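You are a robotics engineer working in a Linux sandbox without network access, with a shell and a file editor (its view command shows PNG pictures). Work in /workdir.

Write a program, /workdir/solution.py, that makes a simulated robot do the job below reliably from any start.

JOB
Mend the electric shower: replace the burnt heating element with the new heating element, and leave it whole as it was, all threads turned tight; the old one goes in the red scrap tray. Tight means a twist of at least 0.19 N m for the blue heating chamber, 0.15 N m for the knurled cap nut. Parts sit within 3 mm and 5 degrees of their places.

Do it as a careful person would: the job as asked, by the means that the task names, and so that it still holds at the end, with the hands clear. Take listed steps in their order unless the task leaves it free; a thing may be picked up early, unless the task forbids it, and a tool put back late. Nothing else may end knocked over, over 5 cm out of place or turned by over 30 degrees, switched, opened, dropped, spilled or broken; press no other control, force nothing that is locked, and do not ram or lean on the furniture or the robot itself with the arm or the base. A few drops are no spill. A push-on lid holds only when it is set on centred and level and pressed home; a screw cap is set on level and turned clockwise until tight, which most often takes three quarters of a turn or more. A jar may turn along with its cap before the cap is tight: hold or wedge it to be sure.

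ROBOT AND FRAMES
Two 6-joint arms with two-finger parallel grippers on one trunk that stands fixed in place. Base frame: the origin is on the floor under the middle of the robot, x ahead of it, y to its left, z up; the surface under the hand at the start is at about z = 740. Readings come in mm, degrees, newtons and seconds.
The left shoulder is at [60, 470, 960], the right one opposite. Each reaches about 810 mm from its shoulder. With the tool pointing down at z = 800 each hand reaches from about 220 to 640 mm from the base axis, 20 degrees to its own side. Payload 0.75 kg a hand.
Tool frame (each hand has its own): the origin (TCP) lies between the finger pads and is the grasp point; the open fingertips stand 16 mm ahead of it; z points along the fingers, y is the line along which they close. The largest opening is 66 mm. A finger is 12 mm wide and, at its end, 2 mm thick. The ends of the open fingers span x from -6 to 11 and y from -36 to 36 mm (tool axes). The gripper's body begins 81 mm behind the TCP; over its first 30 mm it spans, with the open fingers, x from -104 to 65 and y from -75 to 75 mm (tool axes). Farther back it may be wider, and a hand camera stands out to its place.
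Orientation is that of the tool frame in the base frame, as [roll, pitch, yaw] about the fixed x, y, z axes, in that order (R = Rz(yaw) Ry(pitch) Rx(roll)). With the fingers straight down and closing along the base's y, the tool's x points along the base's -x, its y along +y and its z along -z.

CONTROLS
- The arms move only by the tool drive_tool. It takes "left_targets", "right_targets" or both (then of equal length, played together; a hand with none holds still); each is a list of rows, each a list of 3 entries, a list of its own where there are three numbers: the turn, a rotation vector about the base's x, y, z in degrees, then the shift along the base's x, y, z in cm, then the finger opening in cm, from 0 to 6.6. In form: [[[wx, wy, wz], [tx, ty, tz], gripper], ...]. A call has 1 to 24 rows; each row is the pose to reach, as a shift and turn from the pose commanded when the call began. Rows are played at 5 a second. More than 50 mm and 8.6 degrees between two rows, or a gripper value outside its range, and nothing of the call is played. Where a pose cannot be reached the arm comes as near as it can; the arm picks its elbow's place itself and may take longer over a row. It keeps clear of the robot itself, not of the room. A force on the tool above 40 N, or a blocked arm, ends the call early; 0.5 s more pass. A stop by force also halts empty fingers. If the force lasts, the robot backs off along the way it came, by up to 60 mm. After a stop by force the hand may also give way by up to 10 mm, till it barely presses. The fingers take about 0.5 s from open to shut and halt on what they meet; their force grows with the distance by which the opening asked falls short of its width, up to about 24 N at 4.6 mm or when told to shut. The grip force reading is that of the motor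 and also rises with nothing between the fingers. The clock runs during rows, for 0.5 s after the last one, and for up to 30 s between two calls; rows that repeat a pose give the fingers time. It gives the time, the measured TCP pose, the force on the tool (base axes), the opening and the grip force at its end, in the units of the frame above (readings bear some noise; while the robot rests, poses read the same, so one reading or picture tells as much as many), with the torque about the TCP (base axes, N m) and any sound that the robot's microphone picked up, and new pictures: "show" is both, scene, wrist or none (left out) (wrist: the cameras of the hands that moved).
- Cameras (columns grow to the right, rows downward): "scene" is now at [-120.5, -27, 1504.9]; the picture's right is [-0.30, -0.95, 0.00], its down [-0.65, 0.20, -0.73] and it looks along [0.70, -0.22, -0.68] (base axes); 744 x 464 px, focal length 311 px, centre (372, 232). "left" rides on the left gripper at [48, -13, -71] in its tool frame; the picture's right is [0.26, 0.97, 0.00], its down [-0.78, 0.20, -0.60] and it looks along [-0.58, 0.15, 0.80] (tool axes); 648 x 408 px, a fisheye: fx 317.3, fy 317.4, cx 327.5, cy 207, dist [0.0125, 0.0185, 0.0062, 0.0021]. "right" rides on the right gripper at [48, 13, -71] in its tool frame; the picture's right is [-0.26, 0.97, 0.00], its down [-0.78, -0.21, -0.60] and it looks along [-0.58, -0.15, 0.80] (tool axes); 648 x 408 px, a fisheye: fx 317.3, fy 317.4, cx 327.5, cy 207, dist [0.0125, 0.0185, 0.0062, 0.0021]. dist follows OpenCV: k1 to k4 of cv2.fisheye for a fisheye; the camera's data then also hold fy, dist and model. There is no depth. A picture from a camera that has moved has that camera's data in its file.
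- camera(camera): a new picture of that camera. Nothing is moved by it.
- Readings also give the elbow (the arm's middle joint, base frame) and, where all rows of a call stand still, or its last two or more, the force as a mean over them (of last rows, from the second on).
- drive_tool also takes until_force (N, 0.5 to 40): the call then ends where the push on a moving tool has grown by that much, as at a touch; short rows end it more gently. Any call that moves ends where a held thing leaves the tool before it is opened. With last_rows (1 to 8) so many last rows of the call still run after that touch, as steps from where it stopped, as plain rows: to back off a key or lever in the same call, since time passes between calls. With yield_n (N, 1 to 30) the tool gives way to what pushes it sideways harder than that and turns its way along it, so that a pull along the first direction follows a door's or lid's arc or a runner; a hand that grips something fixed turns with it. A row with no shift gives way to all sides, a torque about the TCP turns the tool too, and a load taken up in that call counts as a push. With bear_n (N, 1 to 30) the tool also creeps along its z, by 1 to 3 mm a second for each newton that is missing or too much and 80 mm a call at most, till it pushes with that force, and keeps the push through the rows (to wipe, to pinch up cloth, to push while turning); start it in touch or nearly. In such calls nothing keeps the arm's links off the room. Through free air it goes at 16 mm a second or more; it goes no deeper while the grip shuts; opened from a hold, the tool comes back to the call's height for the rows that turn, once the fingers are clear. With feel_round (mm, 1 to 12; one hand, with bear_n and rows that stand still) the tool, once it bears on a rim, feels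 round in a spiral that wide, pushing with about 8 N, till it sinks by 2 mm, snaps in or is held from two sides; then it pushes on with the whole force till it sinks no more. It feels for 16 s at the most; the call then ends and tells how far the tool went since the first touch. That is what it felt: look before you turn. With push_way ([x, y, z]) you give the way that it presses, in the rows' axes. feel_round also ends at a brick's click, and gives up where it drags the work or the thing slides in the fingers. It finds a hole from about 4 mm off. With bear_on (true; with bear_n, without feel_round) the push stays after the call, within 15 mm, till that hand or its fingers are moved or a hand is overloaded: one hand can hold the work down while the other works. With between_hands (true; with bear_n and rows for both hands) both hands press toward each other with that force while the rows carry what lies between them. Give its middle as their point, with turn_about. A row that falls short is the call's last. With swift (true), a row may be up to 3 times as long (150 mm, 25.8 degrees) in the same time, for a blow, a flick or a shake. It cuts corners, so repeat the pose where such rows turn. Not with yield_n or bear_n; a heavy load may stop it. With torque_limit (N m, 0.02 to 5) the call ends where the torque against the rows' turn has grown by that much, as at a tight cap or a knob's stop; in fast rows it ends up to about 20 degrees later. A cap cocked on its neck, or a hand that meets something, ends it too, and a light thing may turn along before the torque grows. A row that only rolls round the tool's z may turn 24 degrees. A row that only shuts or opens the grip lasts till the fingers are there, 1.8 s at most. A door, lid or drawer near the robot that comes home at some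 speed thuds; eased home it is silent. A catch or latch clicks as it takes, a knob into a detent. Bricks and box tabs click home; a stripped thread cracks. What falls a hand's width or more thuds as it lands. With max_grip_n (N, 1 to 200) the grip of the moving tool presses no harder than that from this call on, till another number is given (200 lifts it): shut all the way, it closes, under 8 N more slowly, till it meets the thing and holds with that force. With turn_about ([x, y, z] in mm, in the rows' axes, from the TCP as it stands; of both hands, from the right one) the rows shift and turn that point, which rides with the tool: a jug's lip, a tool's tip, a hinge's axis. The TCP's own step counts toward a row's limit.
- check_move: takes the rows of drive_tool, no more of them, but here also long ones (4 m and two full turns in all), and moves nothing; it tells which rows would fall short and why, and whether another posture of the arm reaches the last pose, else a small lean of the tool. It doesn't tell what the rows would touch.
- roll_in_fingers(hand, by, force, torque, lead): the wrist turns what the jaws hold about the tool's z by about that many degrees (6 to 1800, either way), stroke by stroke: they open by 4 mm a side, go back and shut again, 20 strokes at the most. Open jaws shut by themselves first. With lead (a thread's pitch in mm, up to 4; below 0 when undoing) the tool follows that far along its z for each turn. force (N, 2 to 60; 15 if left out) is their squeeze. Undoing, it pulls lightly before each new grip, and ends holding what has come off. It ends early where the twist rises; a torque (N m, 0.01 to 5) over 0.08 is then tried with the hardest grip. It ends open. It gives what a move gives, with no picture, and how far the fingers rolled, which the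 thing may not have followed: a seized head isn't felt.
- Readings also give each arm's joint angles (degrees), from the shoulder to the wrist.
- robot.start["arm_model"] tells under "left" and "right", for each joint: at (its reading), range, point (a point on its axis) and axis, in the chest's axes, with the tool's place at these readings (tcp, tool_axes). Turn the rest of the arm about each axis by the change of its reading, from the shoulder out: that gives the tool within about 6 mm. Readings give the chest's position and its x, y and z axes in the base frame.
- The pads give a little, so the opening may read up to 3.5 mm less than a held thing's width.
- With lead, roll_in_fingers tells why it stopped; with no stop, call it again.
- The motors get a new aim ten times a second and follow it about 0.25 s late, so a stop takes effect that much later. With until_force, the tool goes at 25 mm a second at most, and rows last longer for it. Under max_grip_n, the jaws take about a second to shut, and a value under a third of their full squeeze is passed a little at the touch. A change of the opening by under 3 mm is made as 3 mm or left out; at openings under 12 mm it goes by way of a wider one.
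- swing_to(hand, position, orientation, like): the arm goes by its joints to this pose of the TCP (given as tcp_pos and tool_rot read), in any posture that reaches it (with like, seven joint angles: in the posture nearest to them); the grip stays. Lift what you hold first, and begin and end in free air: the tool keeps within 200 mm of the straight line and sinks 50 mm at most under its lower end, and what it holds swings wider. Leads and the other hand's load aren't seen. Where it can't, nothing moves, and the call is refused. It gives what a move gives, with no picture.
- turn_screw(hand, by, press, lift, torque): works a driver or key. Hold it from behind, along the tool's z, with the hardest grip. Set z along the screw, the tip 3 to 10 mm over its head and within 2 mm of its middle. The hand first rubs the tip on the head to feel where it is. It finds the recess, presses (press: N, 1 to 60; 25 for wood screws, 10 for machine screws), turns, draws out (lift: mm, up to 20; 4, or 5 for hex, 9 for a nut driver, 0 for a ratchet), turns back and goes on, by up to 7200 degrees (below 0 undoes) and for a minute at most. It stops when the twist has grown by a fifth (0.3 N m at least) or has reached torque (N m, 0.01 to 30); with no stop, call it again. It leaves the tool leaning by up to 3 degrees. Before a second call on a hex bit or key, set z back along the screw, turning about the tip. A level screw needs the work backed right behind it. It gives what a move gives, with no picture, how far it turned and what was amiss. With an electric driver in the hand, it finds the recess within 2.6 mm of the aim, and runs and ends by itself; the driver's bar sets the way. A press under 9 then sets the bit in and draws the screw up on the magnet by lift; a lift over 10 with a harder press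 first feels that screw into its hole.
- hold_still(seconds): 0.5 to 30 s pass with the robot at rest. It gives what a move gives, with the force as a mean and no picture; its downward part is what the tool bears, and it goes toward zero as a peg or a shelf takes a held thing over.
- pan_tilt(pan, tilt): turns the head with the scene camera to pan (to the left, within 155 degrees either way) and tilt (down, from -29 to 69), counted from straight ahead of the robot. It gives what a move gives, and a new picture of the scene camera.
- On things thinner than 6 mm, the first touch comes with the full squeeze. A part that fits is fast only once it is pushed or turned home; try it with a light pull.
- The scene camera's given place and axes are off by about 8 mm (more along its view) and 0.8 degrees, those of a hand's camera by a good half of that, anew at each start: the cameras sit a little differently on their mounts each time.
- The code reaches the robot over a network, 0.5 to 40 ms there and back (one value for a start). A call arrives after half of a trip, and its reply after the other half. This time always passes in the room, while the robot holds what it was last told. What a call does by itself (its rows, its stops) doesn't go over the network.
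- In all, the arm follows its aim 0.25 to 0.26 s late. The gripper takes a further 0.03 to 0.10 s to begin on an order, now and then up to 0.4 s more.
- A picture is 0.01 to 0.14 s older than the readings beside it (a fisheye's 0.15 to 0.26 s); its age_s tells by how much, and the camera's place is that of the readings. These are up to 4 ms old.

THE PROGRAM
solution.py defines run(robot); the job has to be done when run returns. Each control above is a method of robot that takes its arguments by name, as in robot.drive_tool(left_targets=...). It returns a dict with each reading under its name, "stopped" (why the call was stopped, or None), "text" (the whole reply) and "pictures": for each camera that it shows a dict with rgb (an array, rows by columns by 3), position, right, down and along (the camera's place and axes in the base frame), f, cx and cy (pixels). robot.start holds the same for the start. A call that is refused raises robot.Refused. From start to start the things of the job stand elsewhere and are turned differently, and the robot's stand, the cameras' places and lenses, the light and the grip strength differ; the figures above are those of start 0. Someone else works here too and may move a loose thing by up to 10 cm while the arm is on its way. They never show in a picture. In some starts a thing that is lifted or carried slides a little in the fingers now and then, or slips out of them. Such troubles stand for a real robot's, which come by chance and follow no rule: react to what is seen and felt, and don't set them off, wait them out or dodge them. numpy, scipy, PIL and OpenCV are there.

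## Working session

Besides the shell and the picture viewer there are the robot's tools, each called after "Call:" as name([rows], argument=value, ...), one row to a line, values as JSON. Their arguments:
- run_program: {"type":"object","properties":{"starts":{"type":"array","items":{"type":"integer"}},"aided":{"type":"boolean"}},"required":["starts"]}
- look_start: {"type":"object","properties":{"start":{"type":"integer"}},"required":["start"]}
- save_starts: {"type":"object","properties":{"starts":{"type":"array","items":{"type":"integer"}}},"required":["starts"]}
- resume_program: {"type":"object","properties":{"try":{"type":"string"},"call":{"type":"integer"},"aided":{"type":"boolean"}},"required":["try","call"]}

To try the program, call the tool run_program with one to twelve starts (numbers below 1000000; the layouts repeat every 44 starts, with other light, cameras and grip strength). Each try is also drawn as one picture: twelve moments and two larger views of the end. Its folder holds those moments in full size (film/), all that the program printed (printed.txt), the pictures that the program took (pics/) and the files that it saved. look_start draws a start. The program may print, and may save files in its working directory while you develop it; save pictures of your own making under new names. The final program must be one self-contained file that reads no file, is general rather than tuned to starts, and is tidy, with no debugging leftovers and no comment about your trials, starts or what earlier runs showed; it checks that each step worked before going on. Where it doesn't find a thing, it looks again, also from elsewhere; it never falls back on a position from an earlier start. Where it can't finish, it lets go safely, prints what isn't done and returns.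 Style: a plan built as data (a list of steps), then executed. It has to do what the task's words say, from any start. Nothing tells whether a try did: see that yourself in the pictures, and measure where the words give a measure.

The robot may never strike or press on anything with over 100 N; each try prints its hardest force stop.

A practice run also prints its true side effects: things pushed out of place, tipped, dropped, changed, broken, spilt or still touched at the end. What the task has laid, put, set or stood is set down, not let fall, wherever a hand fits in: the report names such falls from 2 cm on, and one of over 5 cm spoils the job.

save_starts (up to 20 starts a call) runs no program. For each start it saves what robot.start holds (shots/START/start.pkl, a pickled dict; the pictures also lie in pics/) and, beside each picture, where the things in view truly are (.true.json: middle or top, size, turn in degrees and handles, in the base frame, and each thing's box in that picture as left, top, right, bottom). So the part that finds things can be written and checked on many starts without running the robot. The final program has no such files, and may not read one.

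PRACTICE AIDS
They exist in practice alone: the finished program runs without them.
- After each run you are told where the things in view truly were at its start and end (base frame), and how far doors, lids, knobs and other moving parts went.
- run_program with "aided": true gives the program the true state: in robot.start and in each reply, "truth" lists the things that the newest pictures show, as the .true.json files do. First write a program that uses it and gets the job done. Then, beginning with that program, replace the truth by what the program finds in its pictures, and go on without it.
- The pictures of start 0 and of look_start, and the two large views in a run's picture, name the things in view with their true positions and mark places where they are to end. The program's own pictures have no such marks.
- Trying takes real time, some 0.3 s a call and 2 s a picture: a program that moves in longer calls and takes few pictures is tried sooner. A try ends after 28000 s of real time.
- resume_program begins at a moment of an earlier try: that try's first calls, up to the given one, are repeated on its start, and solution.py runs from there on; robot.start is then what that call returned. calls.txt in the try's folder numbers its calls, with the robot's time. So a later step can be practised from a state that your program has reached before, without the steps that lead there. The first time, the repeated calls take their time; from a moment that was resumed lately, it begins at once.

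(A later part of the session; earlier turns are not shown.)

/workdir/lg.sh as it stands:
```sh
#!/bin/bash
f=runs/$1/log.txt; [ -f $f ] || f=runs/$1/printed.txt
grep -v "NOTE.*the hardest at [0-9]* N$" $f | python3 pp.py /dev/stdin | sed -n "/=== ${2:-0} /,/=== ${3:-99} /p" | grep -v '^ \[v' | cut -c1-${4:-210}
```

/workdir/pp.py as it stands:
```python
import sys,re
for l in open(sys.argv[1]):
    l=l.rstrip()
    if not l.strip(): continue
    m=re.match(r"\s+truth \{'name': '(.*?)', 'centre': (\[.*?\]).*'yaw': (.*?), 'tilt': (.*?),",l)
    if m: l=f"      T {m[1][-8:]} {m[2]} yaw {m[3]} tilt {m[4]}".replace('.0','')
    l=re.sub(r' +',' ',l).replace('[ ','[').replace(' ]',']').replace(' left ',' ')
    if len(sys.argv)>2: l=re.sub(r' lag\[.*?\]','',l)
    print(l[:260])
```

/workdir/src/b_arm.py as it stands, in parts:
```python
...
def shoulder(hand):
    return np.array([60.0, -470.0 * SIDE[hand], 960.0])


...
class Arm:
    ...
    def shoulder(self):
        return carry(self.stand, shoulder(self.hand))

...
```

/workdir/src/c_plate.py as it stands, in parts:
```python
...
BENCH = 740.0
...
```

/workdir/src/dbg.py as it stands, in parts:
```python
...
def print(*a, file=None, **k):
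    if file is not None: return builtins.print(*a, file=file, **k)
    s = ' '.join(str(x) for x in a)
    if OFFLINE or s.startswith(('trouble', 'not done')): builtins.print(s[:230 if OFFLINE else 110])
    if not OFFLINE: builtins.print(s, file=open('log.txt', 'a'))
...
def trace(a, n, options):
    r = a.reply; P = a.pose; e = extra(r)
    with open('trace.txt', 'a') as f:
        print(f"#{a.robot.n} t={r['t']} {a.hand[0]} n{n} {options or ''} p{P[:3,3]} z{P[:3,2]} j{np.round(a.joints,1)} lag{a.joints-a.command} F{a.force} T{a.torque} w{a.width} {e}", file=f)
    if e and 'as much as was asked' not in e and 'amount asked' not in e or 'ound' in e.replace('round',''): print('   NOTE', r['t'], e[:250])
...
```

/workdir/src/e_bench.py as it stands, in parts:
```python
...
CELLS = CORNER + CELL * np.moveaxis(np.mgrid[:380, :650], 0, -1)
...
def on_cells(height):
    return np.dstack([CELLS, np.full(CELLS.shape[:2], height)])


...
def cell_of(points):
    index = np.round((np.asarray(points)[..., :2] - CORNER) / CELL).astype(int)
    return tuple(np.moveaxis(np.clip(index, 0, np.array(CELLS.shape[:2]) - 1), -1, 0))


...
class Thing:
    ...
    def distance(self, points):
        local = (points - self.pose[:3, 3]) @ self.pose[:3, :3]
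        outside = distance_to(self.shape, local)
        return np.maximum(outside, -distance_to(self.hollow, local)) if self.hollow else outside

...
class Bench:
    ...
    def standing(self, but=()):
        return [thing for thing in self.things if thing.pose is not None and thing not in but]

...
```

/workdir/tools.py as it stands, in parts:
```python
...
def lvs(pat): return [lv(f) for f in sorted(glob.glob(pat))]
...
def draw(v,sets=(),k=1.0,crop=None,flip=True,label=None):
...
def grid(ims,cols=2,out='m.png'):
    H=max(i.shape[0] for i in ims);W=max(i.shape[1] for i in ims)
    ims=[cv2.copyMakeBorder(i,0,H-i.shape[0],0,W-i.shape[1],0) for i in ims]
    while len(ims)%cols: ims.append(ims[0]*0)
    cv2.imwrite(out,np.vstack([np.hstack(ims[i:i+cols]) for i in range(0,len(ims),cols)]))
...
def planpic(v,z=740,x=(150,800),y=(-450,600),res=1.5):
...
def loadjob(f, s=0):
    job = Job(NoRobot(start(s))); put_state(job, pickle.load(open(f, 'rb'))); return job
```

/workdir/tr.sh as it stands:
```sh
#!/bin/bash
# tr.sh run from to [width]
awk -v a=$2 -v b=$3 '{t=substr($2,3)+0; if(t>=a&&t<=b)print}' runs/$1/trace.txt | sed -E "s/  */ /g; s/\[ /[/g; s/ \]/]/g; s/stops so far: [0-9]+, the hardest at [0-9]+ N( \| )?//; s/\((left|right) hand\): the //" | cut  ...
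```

```bash
cd /workdir && ./lg.sh 025_start6 4 5 | head -80
```

```text
=== 4 take off the cap nut: call 112 t=182.4 cpu=10
trouble (take off the cap nut): the fingers missed the cap nut
tray 0.87 [414. 102.] 85.0
patches [(array([638., -386.]), 1.65, array([-0.15, -0.25, -0.37])), (array([848., -592.]), 3.01, array([-0.7 , -0.74, -0.82]))]
 sight cap nut [(0.72, 0.96), (0.68, 0.95), (0.66, 0.99), (0.66, 0.96), (0.63, 1.0)] p[271.6 260.63 856.75] z[-0.18 0.23 0.96] yaw120.0
 choose cap nut 22.6 ('left', 0, 'p[268. 265.05 875.4] z[0.18 -0.23 -0.96] yaw120.0', 54)
 sight cap nut [(0.5, 0.96)] p[272.12 261.34 857.19] z[-0.19 0.22 0.96] yaw120.3
trouble (take off the cap nut): the fingers missed the cap nut
tray 0.87 [414. 102.] 85.0
patches [(array([496., -246.]), 1.33, array([-0.22, -0.31, -0.44])), (array([640., -382.]), 1.52, array([-0.12, -0.22, -0.34])), (array([852., -590.]), 2.87, array([-0.63, -0.69, -0.77]))]
 sight cap nut [(0.72, 1.0), (0.72, 0.96), (0.64, 0.99), (0.64, 0.99), (0.61, 0.96)] p[269.71 263.57 855.72] z[-0.03 0. 1.] yaw-0.0
trouble (take off the cap nut): the fingers missed the cap nut
tray 0.87 [414. 102.] 85.0
patches [(array([848., -600.]), 2.97, array([-0.66, -0.72, -0.79]))]
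 sight cap nut [(0.68, 0.97), (0.68, 0.99), (0.66, 0.97), (0.65, 0.96), (0.62, 0.97)] p[272.76 262.79 856.05] z[-0.23 0.1 0.97] yaw160.0
 pulled 0.9 t=361.8 p[268.61 264.96 886.26] tilt[0.58 -0.27] F[8.6 -8.3 -29.5] T[-0.18 0. -0.01] w33.8
 pulled 10.5 t=373.2 p[268.7 265.05 898.75] tilt[1.38 -0.94] F[-0.4 -0.6 -1.4] T[-0.04 -0.04 -0.01] w34.7
 sight cap nut [(0.8, 1.0)] p[300.82 64.7 765.65] z[-0.01 0. 1.] yaw99.9
 hold changed by [-0.2 -0.34 -0.43 1.05 -0.41 0.03]
 set down [300.13 65.76 761.15] True t=387.3 p[301.3 63.41 760.] tilt[-0.12 -0.61] F[-1.6 3.4 13.1] T[0.1 0.11 -0.01] w34.6
done: take off the cap nut
=== 5 take off the spray plate: call 230 t=390.4 cpu=20
```

```bash
cd /workdir && ./tr.sh 025_start6 182 260 250 | head -70; ./lg.sh 025_start6 0 3 | tail -30
```

```text
#112 t=182.4 l n4 p[317.67 127.6 820.97] z[0.03 0.73 -0.68] j[62.7 54.2 61.3 -20.2 105.6 -28.4] lag[0.23 1.64 0.44 0.2 -0.53 0.41] F[2.2 -4.3 -1.5] T[-0.09 -0.03 -0.01] w38.3 
#113 t=183.4 l n2 p[317.67 127.6 820.97] z[0.03 0.73 -0.68] j[62.7 54.2 61.4 -20.2 105.6 -28.6] lag[0.03 1.15 0.33 0.03 0.08 -0.22] F[2. -1.7 -0.5] T[0.1 -0.01 0.01] w54.2 
#114 t=188.8 l n24 p[270.08 264.11 927.46] z[0.02 -0.01 -1.] j[44.6 -6.8 124.2 1.6 61. -159.8] lag[0.29 0.92 -0.26 -0.41 0.56 0.38] F[1.4 -1.9 -1.5] T[0.07 0.01 -0.02] w54.2 
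#115 t=189.7 l n2 p[269.65 264.56 909.89] z[0. -0. -1.] j[44.5 -4.7 125.7 1.7 58.3 -159.7] lag[0.25 -0.02 -0.22 -0.36 0.58 0.51] F[0.5 0.1 1.6] T[0.06 0.06 0.] w54.2 
#116 t=192.2 l n8 {'until_force': 12} p[268.42 265.53 869.44] z[-0.02 0.02 -1.] j[44.5 0.8 128.5 1.8 51.5 -160.2] lag[0.17 1.95 -0.14 -0.2 0.11 -0.02] F[0.2 -0.7 2.] T[0.06 0.03 -0.03] w54.2 
#117 t=193.1 l n2 p[269.01 264.72 879.79] z[0. -0. -1.] j[44.4 -1.3 128.6 2. 51.9 -159.7] lag[0.07 1.56 -0.05 0.01 0.1 0.1] F[0.9 -1.7 -1.] T[-0.02 -0.08 0.01] w54.2 
#118 t=194.0 l n2 p[269.14 265.35 873.68] z[-0.01 0.01 -1.] j[44.4 -0.1 128.6 1.8 51.5 -160.4] lag[-0.17 1.04 -0.04 0.16 0.13 -0.22] F[-0.3 -0.2 0.9] T[0.02 0.08 0.01] w54.2 
#119 t=195.0 l n2 p[269.31 263.54 880.99] z[0.01 -0.01 -1.] j[44.5 -1.5 128.6 2.1 51.7 -160.1] lag[-0.11 1.32 -0.05 0.1 -0.11 -0.3] F[1.4 -1.5 -1.5] T[-0.05 -0.13 0.01] w54.2 
#120 t=195.9 l n2 p[269.51 266.16 873.75] z[-0. 0.01 -1.] j[44.5 -0.1 128.7 1.4 51.5 -159.6] lag[-0.12 1. 0. -0.24 0.16 0.21] F[-0.1 -0.1 0.4] T[0.04 0.07 0.01] w54.2 
#121 t=196.8 l n2 p[269.66 263.78 881.77] z[0.01 -0.01 -1.] j[44.6 -1.6 128.5 1.7 51.9 -160.] lag[0.02 1.25 0.6 -0.29 0.08 0.19] F[0.4 0.1 -1.7] T[-0.02 -0.08 -0.03] w54.2 
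#122 t=197.8 l n2 p[268.28 264.09 873.95] z[-0.01 0.01 -1.] j[44.6 -0.1 128.6 2. 51.5 -160.1] lag[0.3 1.03 -0.09 0. 0.15 0.08] F[0.7 -0.3 1.1] T[0.04 0.01 -0.03] w54.2 
#123 t=199.2 l n2 p[268.84 264.93 874.04] z[-0.01 0.01 -1.] j[44.4 -0.1 128.6 2. 51.6 -161.7] lag[-0.17 1.15 0.3 0.04 0.18 -1.62] F[-0.2 -0.4 -0.4] T[-0.06 -0.04 -0.26] w41.9 
#124 t=199.9 l n1 p[268.59 265.14 874.21] z[-0.01 0.01 -1.] j[44.4 -0.1 128.6 2. 51.7 -162.8] lag[0.04 1.12 0.32 0.02 0.18 -1.11] F[0.1 0. 0.] T[-0.02 -0.07 -0.22] w41.8 
#125 t=200.9 l n2 p[268.28 265.49 874.24] z[-0.01 0.01 -1.] j[44.4 -0.1 128.5 1.9 51.9 -162.5] lag[0.05 1.17 0.3 -0.02 0.26 0.27] F[0.6 -0.3 0.2] T[0.01 0.03 0.] w53.8 
#126 t=202.2 l n4 p[268.12 264.9 907.66] z[-0.01 0. -1.] j[44.4 -4.3 125.8 2.1 58.4 -163.1] lag[0.06 1.4 0.62 0.13 0.08 -0.33] F[-0.4 0.8 -2.7] T[-0.04 -0.1 -0.03] w53.8 
#127 t=207.6 l n24 p[309.06 343.5 1037.82] z[0. -0.01 -1.] j[26.6 -15.2 110.5 2.3 83.9 -99.1] lag[-0.09 1.22 1.22 0.54 -0.37 -0.66] F[0.8 -0.9 -0.9] T[-0.05 -0.02 -0.01] w53.8 
#128 t=212.9 l n24 p[320.52 449.02 1072.56] z[0.03 -0. -1.] j[4.5 -19.7 108. 2. 89.5 -17.4] lag[0.04 0.31 2.2 0.32 -1.71 -0.25] F[0.9 0. -1.2] T[0.01 -0.07 -0.02] w53.8 
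#129 t=214.7 l n6 p[317.31 470.51 1080.41] z[0.03 0. -1.] j[0. -20.5 107.1 1.7 91. -0.3] lag[0.17 0.32 2.08 0.05 -1.65 -0.11] F[0.8 -0.7 -0.9] T[0.03 -0.06 -0.01] w53.8 
#131 t=217.8 l n9 p[245.85 265.08 957.86] z[-0.02 -0.01 -1.] j[47.1 -11.7 122.9 2.8 68.6 47.] lag[-1.12 0.99 0.22 0.87 -0.28 -1.45] F[0.7 -0.1 0.] T[0.05 0.01 0.02] w53.8 
#132 t=218.7 l n2 p[244.88 265.16 966.82] z[0.01 -0. -1.] j[48.1 -13.1 122.5 1.6 69.5 48.2] lag[-0.15 1.3 0.51 -0.03 0.15 -0.27] F[0.1 -0.2 -1.5] T[-0.06 -0.03 0.01] w53.8 
#133 t=219.6 l n2 p[243.93 264.95 965.8] z[0. -0. -1.] j[48.2 -12.9 122.5 1.7 69.6 48.2] lag[0.12 1.34 0.34 0.15 0.2 0.] F[-1.1 1.4 0.5] T[0.02 -0.08 0.01] w65.8 
#134 t=220.4 l n1 p[244.01 264.87 965.89] z[0. -0. -1.] j[48.2 -12.9 122.5 1.7 69.6 48.2] lag[0.12 1.35 0.32 0.15 0.19 0.] F[-1.1 0.6 -0.7] T[-0.01 -0.03 0.] w65.8 
#136 t=224.0 l n15 p[268.91 287.89 957.94] z[0.01 0.01 -1.] j[41.7 -11.7 122.9 1. 68.5 -47.8] lag[1.04 0.99 0.23 -0.99 -0.4 1.48] F[1.5 0.2 1.6] T[0.08 0.04 0.07] w65.8 
#137 t=224.9 l n2 p[269.12 290.67 967.02] z[0.01 -0.01 -1.] j[40.7 -13.3 122.7 1.7 69.3 -49.6] lag[0.09 1.06 0.7 -0.29 -0.01 -0.31] F[0.4 -0.2 -2.5] T[-0.07 -0.09 -0.01] w65.8 
#138 t=225.6 l n1 p[269.21 290.56 967.21] z[0.01 -0.01 -1.] j[40.7 -13.3 122.6 1.7 69.3 -49.6] lag[0.16 1.98 0.68 -0.13 -0.16 0.18] F[0.8 -0.5 -1.6] T[-0.03 -0.06 -0.04] w65.8 
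#140 t=229.9 l n7 p[262.81 271.65 901.16] z[0.17 -0.23 -0.96] j[42.3 -14.7 140. 6.5 37.9 -20.9] lag[-0.54 1.01 -0.1 0.77 0.11 -0.85] F[0.6 -0.1 1.3] T[0.02 0.03 0.] w65.8 
#141 t=230.6 l n1 p[262.66 271.6 901.] z[0.17 -0.23 -0.96] j[42.4 -14.7 140. 6.5 37.9 -20.9] lag[-0.09 0.32 -0.04 -0.16 0.29 -0.21] F[0.5 -0.9 0.3] T[0.01 0.07 -0.03] w65.8 
#143 t=231.6 l n2 p[262.77 271.89 900.96] z[0.17 -0.23 -0.96] j[42.3 -14.7 140. 6.4 37.9 -20.8] lag[0.01 1.15 0.33 -0.06 0.1 0.1] F[0.5 -1.9 -1.2] T[0. 0.02 -0.01] w53.8 
#144 t=233.8 l n7 {'until_force': 12} p[269.29 265.37 875.33] z[0.19 -0.22 -0.96] j[42.9 -9.4 141.1 5.9 30.9 -20.2] lag[-0.12 0.51 -0.12 0.09 0.11 -0.42] F[0.5 0.8 1.4] T[0.05 0.03 -0.02] w53.8 
#145 t=235.2 l n2 p[267.94 265.11 875.17] z[0.19 -0.22 -0.96] j[43.2 -9.4 141.2 5.6 31. -19.7] lag[0.34 1.09 0.38 -0.24 0.2 0.49] F[1.3 -2.8 -8.1] T[-0.08 -0.12 0.08] w41.6 
#146 t=235.9 l n1 p[267.85 265. 875.18] z[0.19 -0.22 -0.96] j[43.4 -9.4 141.2 5.2 31. -19.2] lag[0.2 1.15 0.32 -0.38 0.08 0.49] F[2.3 -1.8 -2.5] T[0.02 0. 0.05] w41.6 
#147 t=236.9 l n2 p[267.58 265.54 875.07] z[0.19 -0.22 -0.96] j[43.4 -9.5 141.2 5. 31.2 -18.9] lag[0.04 1.14 0.31 -0.13 0.28 0.29] F[1.1 0.5 -0.3] T[0. 0.02 -0.01] w53.6 
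#148 t=238.2 l n4 p[267.85 265.88 908.94] z[0.2 -0.22 -0.95] j[43.4 -14.7 138.3 4.3 38.6 -18.1] lag[0.03 1.13 0.79 0.03 -0.07 -0.06] F[0.4 -0.7 -1.5] T[-0.08 0.01 0.04] w53.6 
#149 t=242.8 l n20 p[318.02 470.54 1075.83] z[-0.01 -0. -1.] j[-0.2 -18.7 106.5 2. 92.4 -0.4] lag[-0.05 0.36 1.45 0.34 -0.24 -0.23] F[-0.7 -0.3 -2.2] T[-0.02 -0.11 0.04] w53.6 
#150 t=243.7 l n2 p[318.17 469.9 1083.79] z[0.01 -0. -1.] j[-0.1 -19.6 105.7 2. 92.6 -0.4] lag[-0.18 1.22 0.65 0.33 -0.05 -0.2] F[-0.2 -0.3 -1.5] T[0. -0.06 -0.03] w53.6 
#152 t=246.7 l n9 p[247.5 265.59 959.02] z[-0.01 -0. -1.] j[47.2 -11.7 122.7 2.2 68.7 47.] lag[-1.02 0.94 0.03 0.55 -0.2 -1.48] F[0.4 -0.1 1.6] T[0.03 0.01 -0.03] w53.6 
#153 t=247.7 l n2 p[243.62 264.26 965.62] z[0. -0.01 -1.] j[48.1 -13. 122.6 2.1 69.3 48.3] lag[-0.15 1.38 0.67 0.44 -0.04 -0.19] F[-0.3 -0.2 -1.7] T[-0.04 0.01 -0.02] w53.6 
#154 t=248.6 l n2 p[243.36 263.68 965.03] z[0. -0.01 -1.] j[48.2 -12.8 122.6 2.2 69.3 48.4] lag[0.09 1.33 0.27 0.12 0.08 0.09] F[-1.5 1.5 -1.] T[-0.03 -0.07 0.02] w65.6 
#155 t=249.3 l n1 p[243.36 263.6 965.03] z[0. -0.01 -1.] j[48.2 -12.8 122.6 2.2 69.3 48.4] lag[0.1 1.33 0.27 0.12 0.08 0.09] F[-1.1 0.3 -0.8] T[-0.03 -0.07 0.] w65.6 
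#157 t=252.9 l n15 p[270.08 287.98 958.2] z[0.01 0.01 -1.] j[41.6 -11.6 122.8 0.8 68.4 -48.2] lag[0.97 1.04 0.1 -0.81 -0.5 1.08] F[1.2 -0.7 1.] T[0.05 0.08 0.02] w65.6 
#158 t=253.9 l n2 p[268.26 289.12 966.92] z[0.01 -0.01 -1.] j[40.9 -13.4 122.8 1.9 69. -48.9] lag[0.3 0.95 0.83 -0.08 -0.31 0.37] F[1. -0.2 -0.8] T[-0.04 -0.08 -0.02] w65.6 
#159 t=254.6 l n1 p[268.35 289.12 967.09] z[0.01 -0.01 -1.] j[40.9 -13.5 122.8 1.9 69. -48.9] lag[0.16 1.99 0.68 -0.15 -0.14 0.18] F[-0.6 -0.3 -1.] T[-0.06 -0.08 0.02] w65.6 
#161 t=258.1 l n2 p[268.97 288.49 968.02] z[0.02 -0.02 -1.] j[40.9 -13.5 122.6 2. 69. -48.9] lag[0.02 1.1 0.19 0.06 0.03 -0.02] F[0.3 0.1 1.9] T[0.05 0.08 -0.04] w53.6 
=== 0 find the shower: call 0 t=None cpu=0
shower [(0.63, array([279.78, 268.1]), 0.71), (0.31, array([502.05, 104.54]), 0.12), (0.52, array([492.6 , 421.91]), 0.09)]
tray 0.87 [424. 104.] 85.0
done: find the shower
=== 1 measure the shower: call 3 t=4.4 cpu=2
 sight spray plate p[265.09 252.85 816.73] z[0.01 0.03 1.] yaw-13.9
 sight spray plate p[261.8 255.81 816.31] z[0.01 0.03 1.] yaw-13.9
 sight spray plate p[263.31 257.05 813.94] z[0.02 0.02 1.] yaw-14.0
 sight spray plate p[266.14 254.42 817.39] z[0.01 0.03 1.] yaw-13.7
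 sight spray plate p[266.58 252.25 818.74] z[0. 0.03 1.] yaw-13.5
 sight spray plate p[267.34 256.48 816.18] z[0.01 0.02 1.] yaw-13.8
 sight spray plate p[264.8 254.48 816.49] z[0.01 0.03 1.] yaw-13.8
cal [0. 0.06 -0.1 -1.86 0.59 0.4 1.73 2.14 -4.28 0.13 0.23 -0.02 3.95 11.09 -0.35] [0.38 0.3 0.72 0.32 0.42 0.29] 7
shower at p[269.23 264.66 821.] z[0. 0. 1.] yaw-14.3 shift [-10.55 -3.44 0.]
tray 0.87 [414. 102.] 85.0
done: measure the shower
=== 2 match the right arm to the left: call 31 t=None cpu=3
 sight spray plate p[270.27 277.43 825.68] z[-0.04 -0.04 1.] yaw-16.6
 sight spray plate p[263.48 277.76 825.62] z[-0.03 -0.05 1.] yaw-16.0
 sight spray plate p[269.73 272.95 820.89] z[-0.03 -0.03 1.] yaw-17.7
 sight spray plate p[264.99 276.09 825.16] z[-0.03 -0.05 1.] yaw-16.3
 sight spray plate p[259.42 279.87 827.33] z[-0.03 -0.06 1.] yaw-14.6
 sight spray plate p[265.34 275.42 824.32] z[-0.04 -0.05 1.] yaw-16.5
 sight spray plate p[265.47 275.69 824.84] z[-0.03 -0.05 1.] yaw-16.4
cal right [-0. -0.27 -0.39 2.17 3.57 -1.82 -0.71 -1.05 -1.02 -0.02 -0.4 -0.1 -17.64 -11.4 1.91] [0.6 0.44 0.82 1. 0.93 0.7] 7
right stand p[19.65 -2.3 0.] z[0. 0. 1.] yaw0.5 [17.53 -0.3 0. 0. 0. 0.46]
done: match the right arm to the left
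=== 3 stand the new element ready: call 62 t=None cpu=4
```

```bash
cd /workdir && cat > t10.py <<'E'
import re,glob,numpy as np
def parse(f):
    out=[]
    for l in open(f):
        m=re.match(r'#(\d+) t=([\d.]+) (\w) n(\d+) (\{.*?\})? ?p\[(.*?)\] z\[(.*?)\] j\[(.*?)\] lag\[(.*?)\] F\[(.*?)\] T\[(.*?)\] w([\d.]+) ?(.*)',l)
        if not m: continue
        a=lambda s:np.array([float(x) for x in s.split()])
        out.append(dict(n=int(m[1]),t=float(m[2]),h=m[3],rows=int(m[4]),opt=m[5],p=a(m[6]),j=a(m[8]),lag=a(m[9]),F=a(m[10]),w=float(m[12]),x=m[13],f=f))
    return out
if __name__=='__main__':
  R=[]
  for f in sorted(glob.glob('runs/025_*/trace.txt')):
    T=[x for x in parse(f) if x['h']=='l']
    U=[(round(x['lag'][1],2),round(x['j'][1])) for x in T if x['opt'] and "'until_force': 12" in x['opt'] and 'stopped' not in x['x'] and abs(x['F'][2])<5]
    rev={1:[], -1:[]}
    for a,b,c in zip(T,T[1:],T[2:]):
        d1,d2=b['j'][1]-a['j'][1],c['j'][1]-b['j'][1]
        if c['rows']==2 and not c['opt'] and d1*d2<0 and abs(d1)>0.15 and 0.15<abs(d2)<4 and abs(c['F'][2])<4 and abs(b['F'][2])<4 and abs(c['w']-b['w'])<1:
            rev[int(np.sign(d2))].append((round(c['lag'][1]-(0.3 if d2>0 else 2.0),2),round(c['j'][1])))
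            R.append((np.hypot(*(c['p'][:2]-[60,470])),c['j'][1],np.sign(d2),abs(d2),(c['lag'][1]-(0.3 if d2>0 else 2.0))*np.sign(d2)))
    print(f[9:16],'UF',' '.join(f'{a}@{b}' for a,b in U))
  R=np.array(R)
  for lo,hi in ((200,350),(350,430),(430,480),(480,530),(530,580),(580,700)):
    for s in (1,-1):
        k=(R[:,0]>=lo)&(R[:,0]<hi)&(R[:,2]==s)
        if k.any(): print(lo,hi,s,k.sum(),'overshoot',np.percentile(R[k,4],[10,50,90]).round(2),'move',np.median(R[k,3]).round(2))
E
python3 t10.py
```

```text
start13 UF 0.12@51 0.73@54 0.21@44
start17 UF -1.67@50
start18 UF 0.09@39 0.29@42 0.28@43 0.34@31 0.49@46 0.39@19 0.07@42
start29 UF -0.16@44 -0.17@44 0.48@47 0.47@37 0.28@33 0.72@41 0.37@46 0.31@24 0.3@30
start37 UF 1.03@48 0.14@48 -0.51@49 0.31@40 0.17@30 0.42@24 0.31@42 0.31@39
start38 UF 0.35@32 0.51@34 0.04@36 0.11@37 0.1@27 0.43@23 0.59@20 0.13@37
start39 UF -0.24@52 -1.02@51 2.56@56 2.05@53 -0.14@54 0.32@42 0.37@30 0.52@61 -0.01@45
start40 UF -0.05@38 0.35@39 0.42@41 0.27@42 -0.02@31 0.01@27 0.83@49 0.13@43
start41 UF 0.46@31 0.27@32 0.24@35 0.59@30 0.41@27 0.59@16 0.67@50 0.35@38
start42 UF 0.51@42 -0.07@42 0.74@45 0.26@38 0.41@31 -0.2@20 0.66@59 -0.15@43
start43 UF 0.65@50 -0.3@51 -0.11@52 0.24@35 0.16@34 0.34@23 -0.45@45
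start6/ UF 1.95@1 0.51@-9 1.12@0 0.17@-1 0.23@28 0.47@5 0.14@6 2.34@32 0.49@62 0.39@40
200 350 1 74 overshoot [0.51 0.75 1.04] move 1.7
200 350 -1 29 overshoot [0.46 0.63 0.84] move 1.4
350 430 1 14 overshoot [0.02 0.13 0.37] move 0.7
350 430 -1 8 overshoot [-0.    0.34  0.59] move 0.85
430 480 1 6 overshoot [0.03 0.16 0.37] move 0.8
430 480 -1 8 overshoot [-0.02  0.15  0.37] move 0.6
480 530 1 7 overshoot [-0.14  0.07  0.36] move 0.4
480 530 -1 25 overshoot [-0.2   0.12  0.3 ] move 0.5
530 580 1 12 overshoot [-0.2   0.03  0.19] move 0.5
530 580 -1 32 overshoot [-0.27 -0.05  0.31] move 1.0
580 700 1 1 overshoot [-0.31 -0.31 -0.31] move 0.3
580 700 -1 8 overshoot [-0.35 -0.2   0.04] move 0.5
```

```bash
cd /workdir && cat > t11.py <<'E'
from t10 import *
for f in sorted(glob.glob('runs/025_*/trace.txt')):
    T=[x for x in parse(f) if x['h']=='l']
    for i,x in enumerate(T):
        if x['opt'] and "'until_force': 12" in x['opt'] and 'stopped' not in x['x'] and abs(x['F'][2])<5 and abs(x['lag'][1]-0.3)>1.2:
            print(f[9:16])
            for y in T[i-3:i+2]: print('  ',y['n'],y['t'],y['rows'],y['opt'] or '',y['p'],y['j'][1:3],y['lag'][1:3],y['F'][2],y['w'],y['x'][-60:])
R=[]
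for f in sorted(glob.glob('runs/02[2-5]_*/trace.txt')):
  for h in 'lr':
    T=[x for x in parse(f) if x['h']==h]
    for a,b,c in zip(T,T[1:],T[2:]):
      for k,(lo,hi) in ((1,(0.3,2.0)),(2,(-0.05,0.7)),(0,(-0.12,0.17)),(4,(-0.15,0.3))):
        d1,d2=b['j'][k]-a['j'][k],c['j'][k]-b['j'][k]
        if c['rows']==2 and b['rows']==2 and not c['opt'] and d1*d2<0 and abs(d1)>0.25 and 0.25<abs(d2)<4 and abs(c['F'][2])<4 and abs(b['F'][2])<4 and abs(c['w']-b['w'])<1 and abs(a['w']-b['w'])<1:
            R.append((k,*c['j'],hi-lo-(c['lag'][k]-(lo if d2>0 else hi))*np.sign(d2),d2))
R=np.array(R); s=lambda a:np.sin(np.radians(a))
for k in (1,2,0,4):
    Q=R[R[:,0]==k]; j=Q[:,1:7]; y=Q[:,7]
    A=np.c_[np.ones(len(Q)),s(j[:,1]+11),s(j[:,1]+j[:,2])]
    from scipy.optimize import least_squares
    for cols in ([0],[0,1],[0,2],[0,1,2]):
        r=least_squares(lambda w:A[:,cols]@w-y,np.zeros(len(cols)),loss='soft_l1',f_scale=0.2); print(k,len(Q),cols,r.x.round(2),np.median(np.abs(r.fun)).round(3))
E
python3 t11.py
```

```text
start17
   137 231.7 4  [399.14 152.89 822.09] [ 32.3 104.6] [1.57 0.35] -2.2 38.2 
   138 232.6 2  [398.94 153.98 822.56] [ 32.3 104.5] [1.15 0.21] 0.8 54.2 
   139 237.3 21  [372.79  -9.49 904.43] [52.3 36. ] [2.02 0.5 ] 0.7 54.2 
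   140 240.2 7 {'until_force': 12} [374.44 -12.48 893.38] [50.4 41.7] [-1.67  0.69] 0.2 54.2 
   141 241.1 2  [372.58 -10.5  877.97] [52.  41.5] [-0.05  1.28] -1.1 54.2 
start39
   155 235.9 20  [377.69  -8.09 889.87] [52.5 38.7] [ 2.71 -0.81] 0.4 53.9 
   156 236.6 1  [377.71  -8.11 890.12] [52.5 38.7] [ 0.26 -0.02] -0.4 53.9 
   158 237.6 2  [377.62  -8.3  896.22] [52.  38.5] [0.64 0.14] -1.7 62.0 
   159 239.9 8 {'until_force': 12} [378.07  -5.32 870.06] [51.2 45. ] [-1.02  1.16] 0.5 62.0 
   160 240.8 2  [377.04  -6.88 872.04] [51.2 44.6] [-1.    1.48] -0.9 62.0 
start39
   177 267.7 24  [ 488.37  160.55 1049.44] [42.4 26.7] [ 2.22 -1.39] 0.5 66.0 
   178 273.0 24  [ 368.58   43.   1056.21] [42.2 25.7] [ 1.99 -2.36] -2.6 66.0 
   179 275.9 12  [376.41  -6.93 869.08] [52.3 43.2] [ 0.15 -0.35] 1.9 66.0 
   180 278.7 8 {'until_force': 12} [375.32  -4.9  817.47] [56.1 45.8] [ 2.56 -0.84] 1.7 66.0 
   181 279.6 2  [377.93  -4.73 835.21] [53.5 47.4] [1.66 0.77] 0.8 66.0 
start39
   277 495.0 24  [ 309.75  308.5  1055.95] [-10.6 102.7] [0.22 1.26] -1.4 65.7 
   278 498.5 15  [474.25 244.06 811.31] [53.2 57.6] [0.39 0.01] 1.2 65.7 
   279 499.2 1  [474.17 244.06 811.12] [53.3 57.6] [ 0.32 -0.04] 1.4 65.7 
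   281 501.4 7 {'until_force': 12} [467.5  257.55 788.51] [53.1 62.8] [2.05 0.  ] -1.7 65.7 
   282 502.3 2  [465.47 256.66 788.76] [53.1 62.9] [ 1.97 -0.03] -1.6 65.7 
start6/
   113 183.4 2  [317.67 127.6  820.97] [54.2 61.4] [1.15 0.33] -0.5 54.2 
   114 188.8 24  [270.08 264.11 927.46] [ -6.8 124.2] [ 0.92 -0.26] -1.5 54.2 
   115 189.7 2  [269.65 264.56 909.89] [ -4.7 125.7] [-0.02 -0.22] 1.6 54.2 
   116 192.2 8 {'until_force': 12} [268.42 265.53 869.44] [  0.8 128.5] [ 1.95 -0.14] 2.0 54.2 
   117 193.1 2  [269.01 264.72 879.79] [ -1.3 128.6] [ 1.56 -0.05] -1.0 54.2 
start6/
   336 557.3 5  [316.37 134.03 813.55] [ 26.7 102.1] [ 0.29 -0.17] 1.1 65.6 
   337 558.0 1  [316.27 134.14 813.36] [ 26.7 102.1] [ 2.02 -0.04] 1.1 65.6 
   339 559.1 2  [315.5  136.72 806.59] [ 27.5 102.2] [2.02 0.41] 0.4 36.6 
   340 561.4 6 {'until_force': 12} [316.93 140.04 769.99] [ 32.3 102.6] [ 2.34 -0.42] 1.0 36.6 
   341 562.4 2  [319.11 135.2  786.25] [ 29.9 102.9] [ 1.64 -0.06] -1.2 36.6 
1 74 [0] [1.31] 0.293
1 74 [0, 1] [0.82 1.04] 0.157
1 74 [0, 2] [0.17 1.44] 0.29
1 74 [0, 1, 2] [0.3  0.98 0.69] 0.137
2 93 [0] [0.47] 0.249
2 93 [0, 1] [ 0.6  -0.16] 0.232
2 93 [0, 2] [ 0.83 -0.4 ] 0.236
2 93 [0, 1, 2] [ 0.84 -0.01 -0.39] 0.236
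0 16 [0] [0.1] 0.038
0 16 [0, 1] [-0.02  0.14] 0.035
0 16 [0, 2] [ 0.15 -0.06] 0.035
0 16 [0, 1, 2] [ 0.14  0.31 -0.33] 0.037
4 210 [0] [0.2] 0.165
4 210 [0, 1] [ 0.28 -0.11] 0.166
4 210 [0, 2] [ 0.5  -0.33] 0.169
4 210 [0, 1, 2] [ 0.49 -0.05 -0.28] 0.168
```

```bash
cd /workdir && cat t3.py; cat > t12.py <<'E'
from tools import *
def showmap(job, label=''):
    b=job.bench; im=np.zeros(CELLS.shape[:2]+(3,),np.uint8)
    im[b.bare]=(150,150,150); im[b.hidden]=(90,40,0); im[b.heights>0]=np.c_[np.zeros((b.heights>0).sum()),np.clip(255-b.heights[b.heights>0],0,255),np.full((b.heights>0).sum(),255)]
    for t in b.standing():
        for h in (3,20,50,80): im[t.distance(on_cells(BENCH+h).reshape(-1,3)).reshape(im.shape[:2])<0]=(0,200,0)
    d=norm(CELLS-shoulder('left')[:2],axis=2); im[np.abs(d-590)<1.5]=(255,255,255)
    im=im[::-1,::-1][60:,:].copy()
    for gx in range(200,760,100):
        for gy in range(-500,700,100):
            i,j=cell_of(np.array([gx,gy])); cv2.circle(im,(649-int(j),319-int(i)),2,(255,0,255),-1)
            if gx==200: cv2.putText(im,str(gy),(649-int(j)-10,12),0,0.35,(255,255,255))
        cv2.putText(im,str(gx),(0,319-int(i)),0,0.35,(255,255,255))
    cv2.putText(im,label,(30,30),0,0.5,(255,255,255))
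    return im
if __name__=='__main__':
    ims=[]
    for f in sys.argv[1:]:
        job=loadjob(f); ims+= [showmap(job,f), planpic(job.bench.view,x=(120,760),y=(-600,700),res=2)]
    grid(ims,2)
E
python3 t12.py runs/025_start17/state_05.pkl runs/025_start13/state_09.pkl runs/025_start39/state_07.pkl
```

```text
from tools import *
import time
ims=[]
for r in sys.argv[1:]:
    job=loadjob(f'runs/{r}/state_02.pkl'); v=lvs(f'runs/{r}/v*_s01.pkl')[-1]
    t=time.time(); job.bench.read(v); print(r,time.time()-t)
    b=job.bench
    im=sample(v.rgb,v.pixels(on_cells(BENCH)))[:,:,::-1].copy()
    h=cv2.applyColorMap(np.uint8(b.heights/275*255),cv2.COLORMAP_JET)
    im=np.where((b.heights>0)[...,None],im//2+h//2,im); im[b.bare]=im[b.bare]//2+np.array([60,60,60],np.uint8)
    im[b.hidden]=im[b.hidden]//2
    ims.append(im[::-1,::-1].copy())
grid(ims,2)
```

View /workdir/m.png

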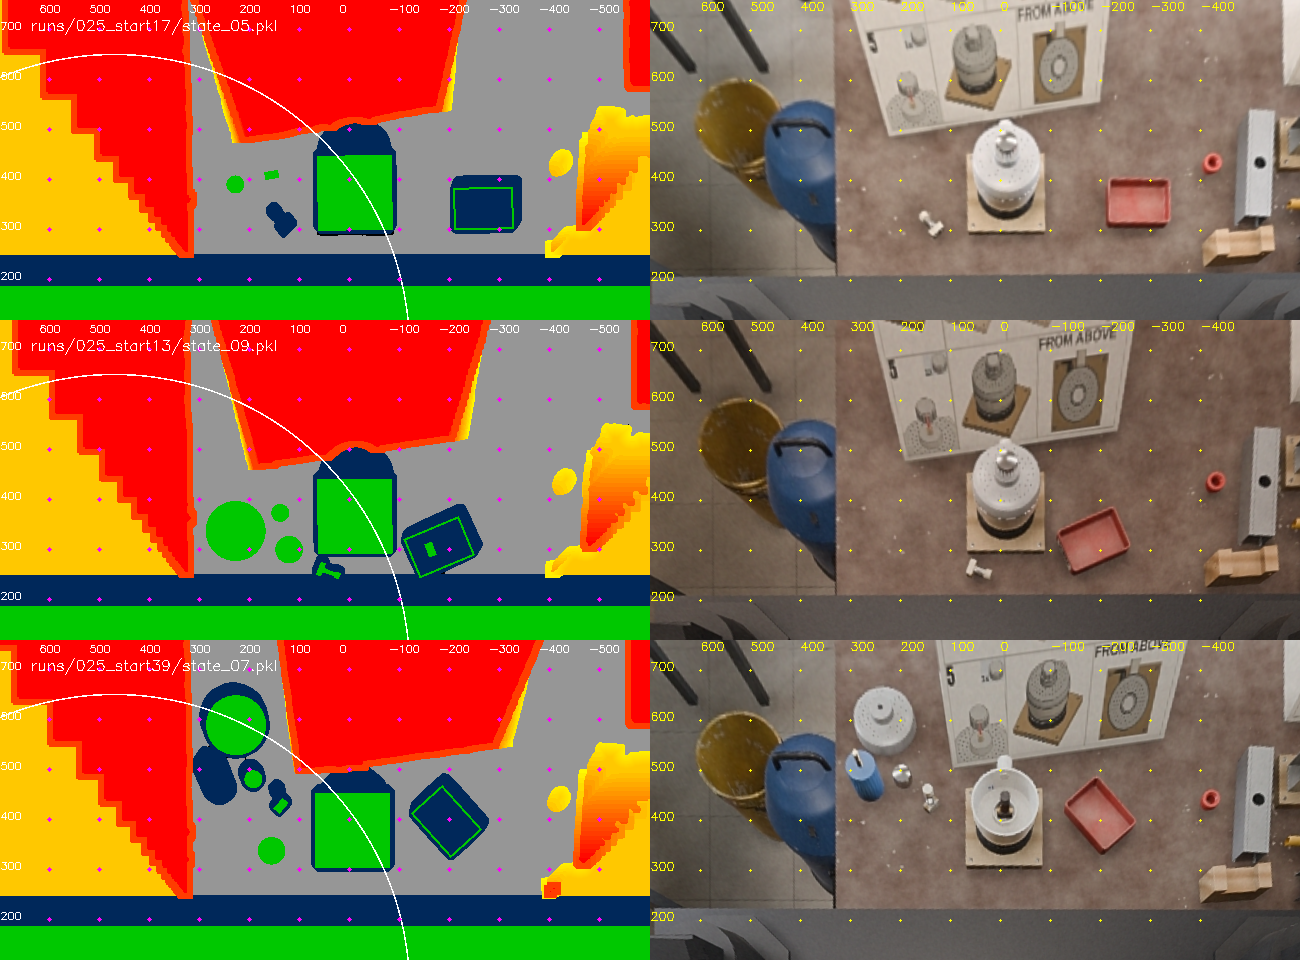

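```bash
cd /workdir && ./lg.sh 025_start13 3 4 | head -30; grep -n "stopped" runs/025_start13/trace.txt | head -3 | cut -c1-300; ./tr.sh 025_start13 100 128 230 | tail -16; ls runs/025_start13/v*s03*; ./lg.sh 025_start13 9 10 | head -12
```

```text
=== 3 stand the new element ready: call 52 t=None cpu=3
tray 0.83 [318. -182.] 115.0
patches [(array([264., 46.]), -0.02, array([-0.01, -0.01, 0.03])), (array([498., 176.]), 0.04, array([-0.06, -0.04, -0.01])), (array([556., -216.]), 0.18, array([-0.04, -0.03, 0.]))]
 sight new element [(0.86, 0.02), (0.85, 0.02), (0.51, 0.02), (0.46, 1.0), (0.45, -0.11)] p[263.03 62.48 748.71] z[-0.37 -0.93 0.02] yaw-21.7
 choose new element 125.8 ('left', 25, 'p[252.35 35.67 758.4] z[-0.19 -0.46 -0.87] yaw68.3', 36.0)
 sight new element [(0.8, 0.02), (0.67, 0.02), (0.38, 0.02)] p[263.07 62.21 748.6] z[-0.37 -0.93 0.02] yaw-21.5
 NOTE 93.6 stopped in row 5 (left hand): the force on the tool passed its limit at 46 N (the readings are from after the stop); the commanded pose is now the measured one
trouble (stand the new element ready): the fingers did not get down beside the new element
tray 0.83 [318. -182.] 115.0
patches []
 sight new element [(0.84, 0.02), (0.79, 0.02), (0.48, -0.11), (0.45, -0.11), (0.44, -0.11)] p[262.88 62.26 748.06] z[-0.37 -0.93 0.02] yaw-21.4
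 choose new element inf None
done: stand the new element ready
=== 4 take off the cap nut: call 77 t=None cpu=9
46:#65 t=93.6 l n6  p[251.53  34.49 769.19] z[-0.19 -0.47 -0.86] j[  56.2   34.8  105.8   49.6   31.5 -100.4] lag[0. 0. 0. 0. 0. 0.] F[-3.4  4.3  6. ] T[-0.5  -0.77  0.53] w35.8 stopped in row 5 (left hand): the force on the tool passed its limit at 46 N (the readings are from after the stop); the c
#69 t=102.0 l n24 p[363.45 339.95 1072.68] z[0.06 -0.18 -0.98] j[17.9 -10.1 99.7 6.5 83.4 -22.4] lag[0.03 1.22 0.16 0.21 -0.37 -0.16] F[2.8 -1.4 0.6] T[-0.03 -0.06 -0.05] w48.0 
#70 t=104.6 l n10 p[316.89 470.52 1083.95] z[0.02 0. -1.] j[-0.1 -19.9 105.9 -2.3 92.5 -1.8] lag[0.07 0.69 0.33 0.2 -0.4 -0.16] F[2.2 0. 1.] T[-0.01 -0.07 -0.01] w48.0 
#71 t=105.5 l n2 p[322.38 469.97 1075.35] z[-0.02 0. -1.] j[0.2 -17.5 105.5 -2.6 92.7 -1.8] lag[0.09 1.36 0.67 -0.02 -0.18 0.26] F[-1.3 -0.4 -1.6] T[-0.01 -0.08 -0.02] w48.0 
#73 t=111.6 l n24 p[289.43 95.4 1024.32] z[-0. 0. -1.] j[58.5 16.1 75.6 -2.2 88.2 -45.3] lag[-0.16 0.1 1.12 -0.04 0.16 0.33] F[-0.6 2.3 0.1] T[0.11 0.03 -0.02] w48.0 
#74 t=114.2 l n10 p[263.2 63.07 855.23] z[-0. 0. -1.] j[63.4 27.7 90.9 -2.2 61.3 -49.1] lag[-0.05 0.66 -0.45 -0.09 0.54 0.2] F[0.4 -0.5 0.6] T[0.05 0.02 0.] w48.0 
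#75 t=115.1 l n2 p[263.33 63.26 854.54] z[-0. 0. -1.] j[63.5 27.7 91. -2.3 61.1 -49.1] lag[0.04 1.16 0.45 -0.06 -0.12 -0.03] F[0. -0.7 -1.3] T[0.02 0.02 0.01] w65.9 
#76 t=115.9 l n1 p[263.42 63.34 854.62] z[-0. 0. -1.] j[63.4 27.7 91. -2.4 61.1 -49.1] lag[0.02 1.15 0.46 -0.07 -0.11 -0.04] F[0.8 -0.6 -0.6] T[0.02 0. 0.01] w65.9 
#78 t=119.1 l n2 p[263.43 63.33 854.8] z[-0. 0. -1.] j[63.4 27.7 91. -2.4 61.1 -49.1] lag[0.03 1.13 0.32 0.03 0.09 -0.02] F[1.6 -1. 0.1] T[0.04 0.02 0.02] w54.1 
#79 t=123.8 l n21 p[367.83 -9.57 912.87] z[0. -0.01 -1.] j[57.3 50.3 38.5 -2.2 90.6 -159.9] lag[-0.04 1.36 0.13 -0.02 0.44 0.3] F[0.7 -1.1 -0.6] T[0.03 0.01 0.01] w54.1 
#80 t=124.8 l n2 p[367.07 -12.45 910.74] z[0.01 -0.01 -1.] j[57.5 50.3 38.9 -2.3 89.6 -160.3] lag[-0.06 -0.34 1.3 0.21 -0.54 -0.1] F[-3.4 3.3 -0.7] T[-0.08 -0.03 -0.02] w54.1 
#81 t=125.7 l n2 p[367.36 -10.5 910.74] z[0. -0.01 -1.] j[57.4 50.3 38.9 -2.3 90. -159.8] lag[0.1 -0.35 1.31 0.22 -0.58 -0.02] F[-0.4 1.3 -0.3] T[-0.04 -0.04 -0.01] w54.1 
runs/025_start13/v017_s03.pkl
runs/025_start13/v018_s03.pkl
runs/025_start13/v019_s03.pkl
runs/025_start13/v020_s03.pkl
runs/025_start13/v021_s03.pkl
=== 9 plug in the new element: call 208 t=None cpu=11
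 choose new element inf None
trouble (plug in the new element): no hand can get at the new element
tray 0.76 [318. -182.] 115.0
patches [(array([504., -32.]), 0.96, array([-0.24, -0.26, -0.23])), (array([494., 26.]), 1.11, array([-0.32, -0.35, -0.32]))]
 sight new element [(0.29, 0.92), (0.28, 0.75), (0.27, 0.52), (0.27, 0.39), (0.27, 0.86)] p[381.21 -0.89 774.65] z[-0.29 -0.27 0.92] yaw-53.8
 sight new element [(0.82, 0.02), (0.8, 0.02), (0.56, -0.11), (0.48, -0.11), (0.42, 1.0)] p[262.85 62.4 747.86] z[-0.36 -0.93 0.02] yaw-21.3
 choose new element inf None
trouble (plug in the new element): no hand can get at the new element
tray 0.75 [318. -182.] 115.0
patches [(array([504., -32.]), 0.96, array([-0.24, -0.26, -0.23])), (array([494., 26.]), 1.06, array([-0.3 , -0.32, -0.3]))]
 sight new element [(0.26, 0.87), (0.25, 0.37), (0.24, 0.51), (0.22, 0.9), (0.22, 0.92)] p[422.12 10.04 802.4] z[-0.49 0.04 0.87] yaw-177.4
```

```bash
cd /workdir && ./tr.sh 025_start13 80 95 230 | cut -c1-200; cat > t13.py <<'E'
from tools import *
V=lvs('runs/025_start13/v*_s03.pkl')
ims=[]
for v in V[:3]+V[4:5]:
    L=[np.c_[np.full(60,x),np.linspace(-150,400,60),np.full(60,z)] for x,z in ((172,890),(172,740),(145,890))]
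    ims.append(draw(v,L,k=1.0))
grid(ims,2)
E
python3 t13.py
```

```text
#56 t=80.4 l n24 p[290.35 97.96 1023.29] z[0. 0.01 -1.] j[58.3 15.8 76.1 -2.5 88. -45.3] lag[-0.02 0.54 0.65 0.03 0.29 0.38] F[-1.3 1.7 -1.4] T[0.01 0.01 -0.04] w65.9 
#57 t=83.0 l n10 p[263.89 67.21 855.31] z[0. 0.01 -1.] j[63.3 27.2 91.7 -2.7 61.1 -49.] lag[0.1 0.79 -0.69 -0.17 0.81 0.31] F[-0.5 0. 1.3] T[0.04 -0.04 0.02] w65.9 
#58 t=83.7 l n1 p[263.86 67.39 855.12] z[0. 0.01 -1.] j[63.3 27.2 91.7 -2.6 61.1 -49.1] lag[0.07 0.32 -0.03 -0.08 0.31 0.06] F[0.1 -0.9 1.3] T[0.07 -0.03 0.02] w65.9 
#60 t=88.7 l n13 p[258.77 50.64 783.85] z[-0.18 -0.46 -0.87] j[54.3 31.4 108.1 47.2 32.7 -99.9] lag[0.14 0.19 0.26 -0.1 -0.23 -0.11] F[-0.1 -0.4 1.] T[0. -0.02 -0.02] w65.9 
#61 t=89.4 l n1 p[258.56 50.68 783.6] z[-0.18 -0.47 -0.87] j[54.3 31.5 108.2 47.4 32.7 -100.1] lag[0.14 0.32 0.01 0.06 0.27 -0.02] F[-0.6 -0.6 1.6] T[0.02 -0.03 0.] w65.9 
#63 t=90.5 l n2 p[258.26 50.56 783.8] z[-0.18 -0.47 -0.87] j[54.3 31.5 108.2 47.6 32.8 -100.3] lag[0. 1.15 0.33 0.23 0.18 -0.21] F[-0.4 -0.6 -0.1] T[-0.01 -0.04 -0.04] w35.8 
#64 t=91.7 l n3 p[251.63 35.15 769.42] z[-0.19 -0.47 -0.86] j[56.2 34.7 105.7 48.8 31.7 -99.6] lag[-0.08 0.14 0.76 -0.05 0.47 -0.18] F[-2.5 4.4 2.7] T[-0.17 -0.23 0.13] w35.8 
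#65 t=93.6 l n6 p[251.53 34.49 769.19] z[-0.19 -0.47 -0.86] j[56.2 34.8 105.8 49.6 31.5 -100.4] lag[0. 0. 0. 0. 0. 0.] F[-3.4 4.3 6.] T[-0.5 -0.77 0.53] w35.8 stopped in row 5 force on the tool passed
#66 t=94.3 l n1 p[252.58 33.55 774.48] z[-0.18 -0.48 -0.86] j[56.1 34. 106. 49.9 31.4 -100.7] lag[-0.03 0.4 0.59 0.36 -0.04 -0.31] F[0.2 -0.5 -2.2] T[-0.01 0.04 -0.02] w35.8 
```

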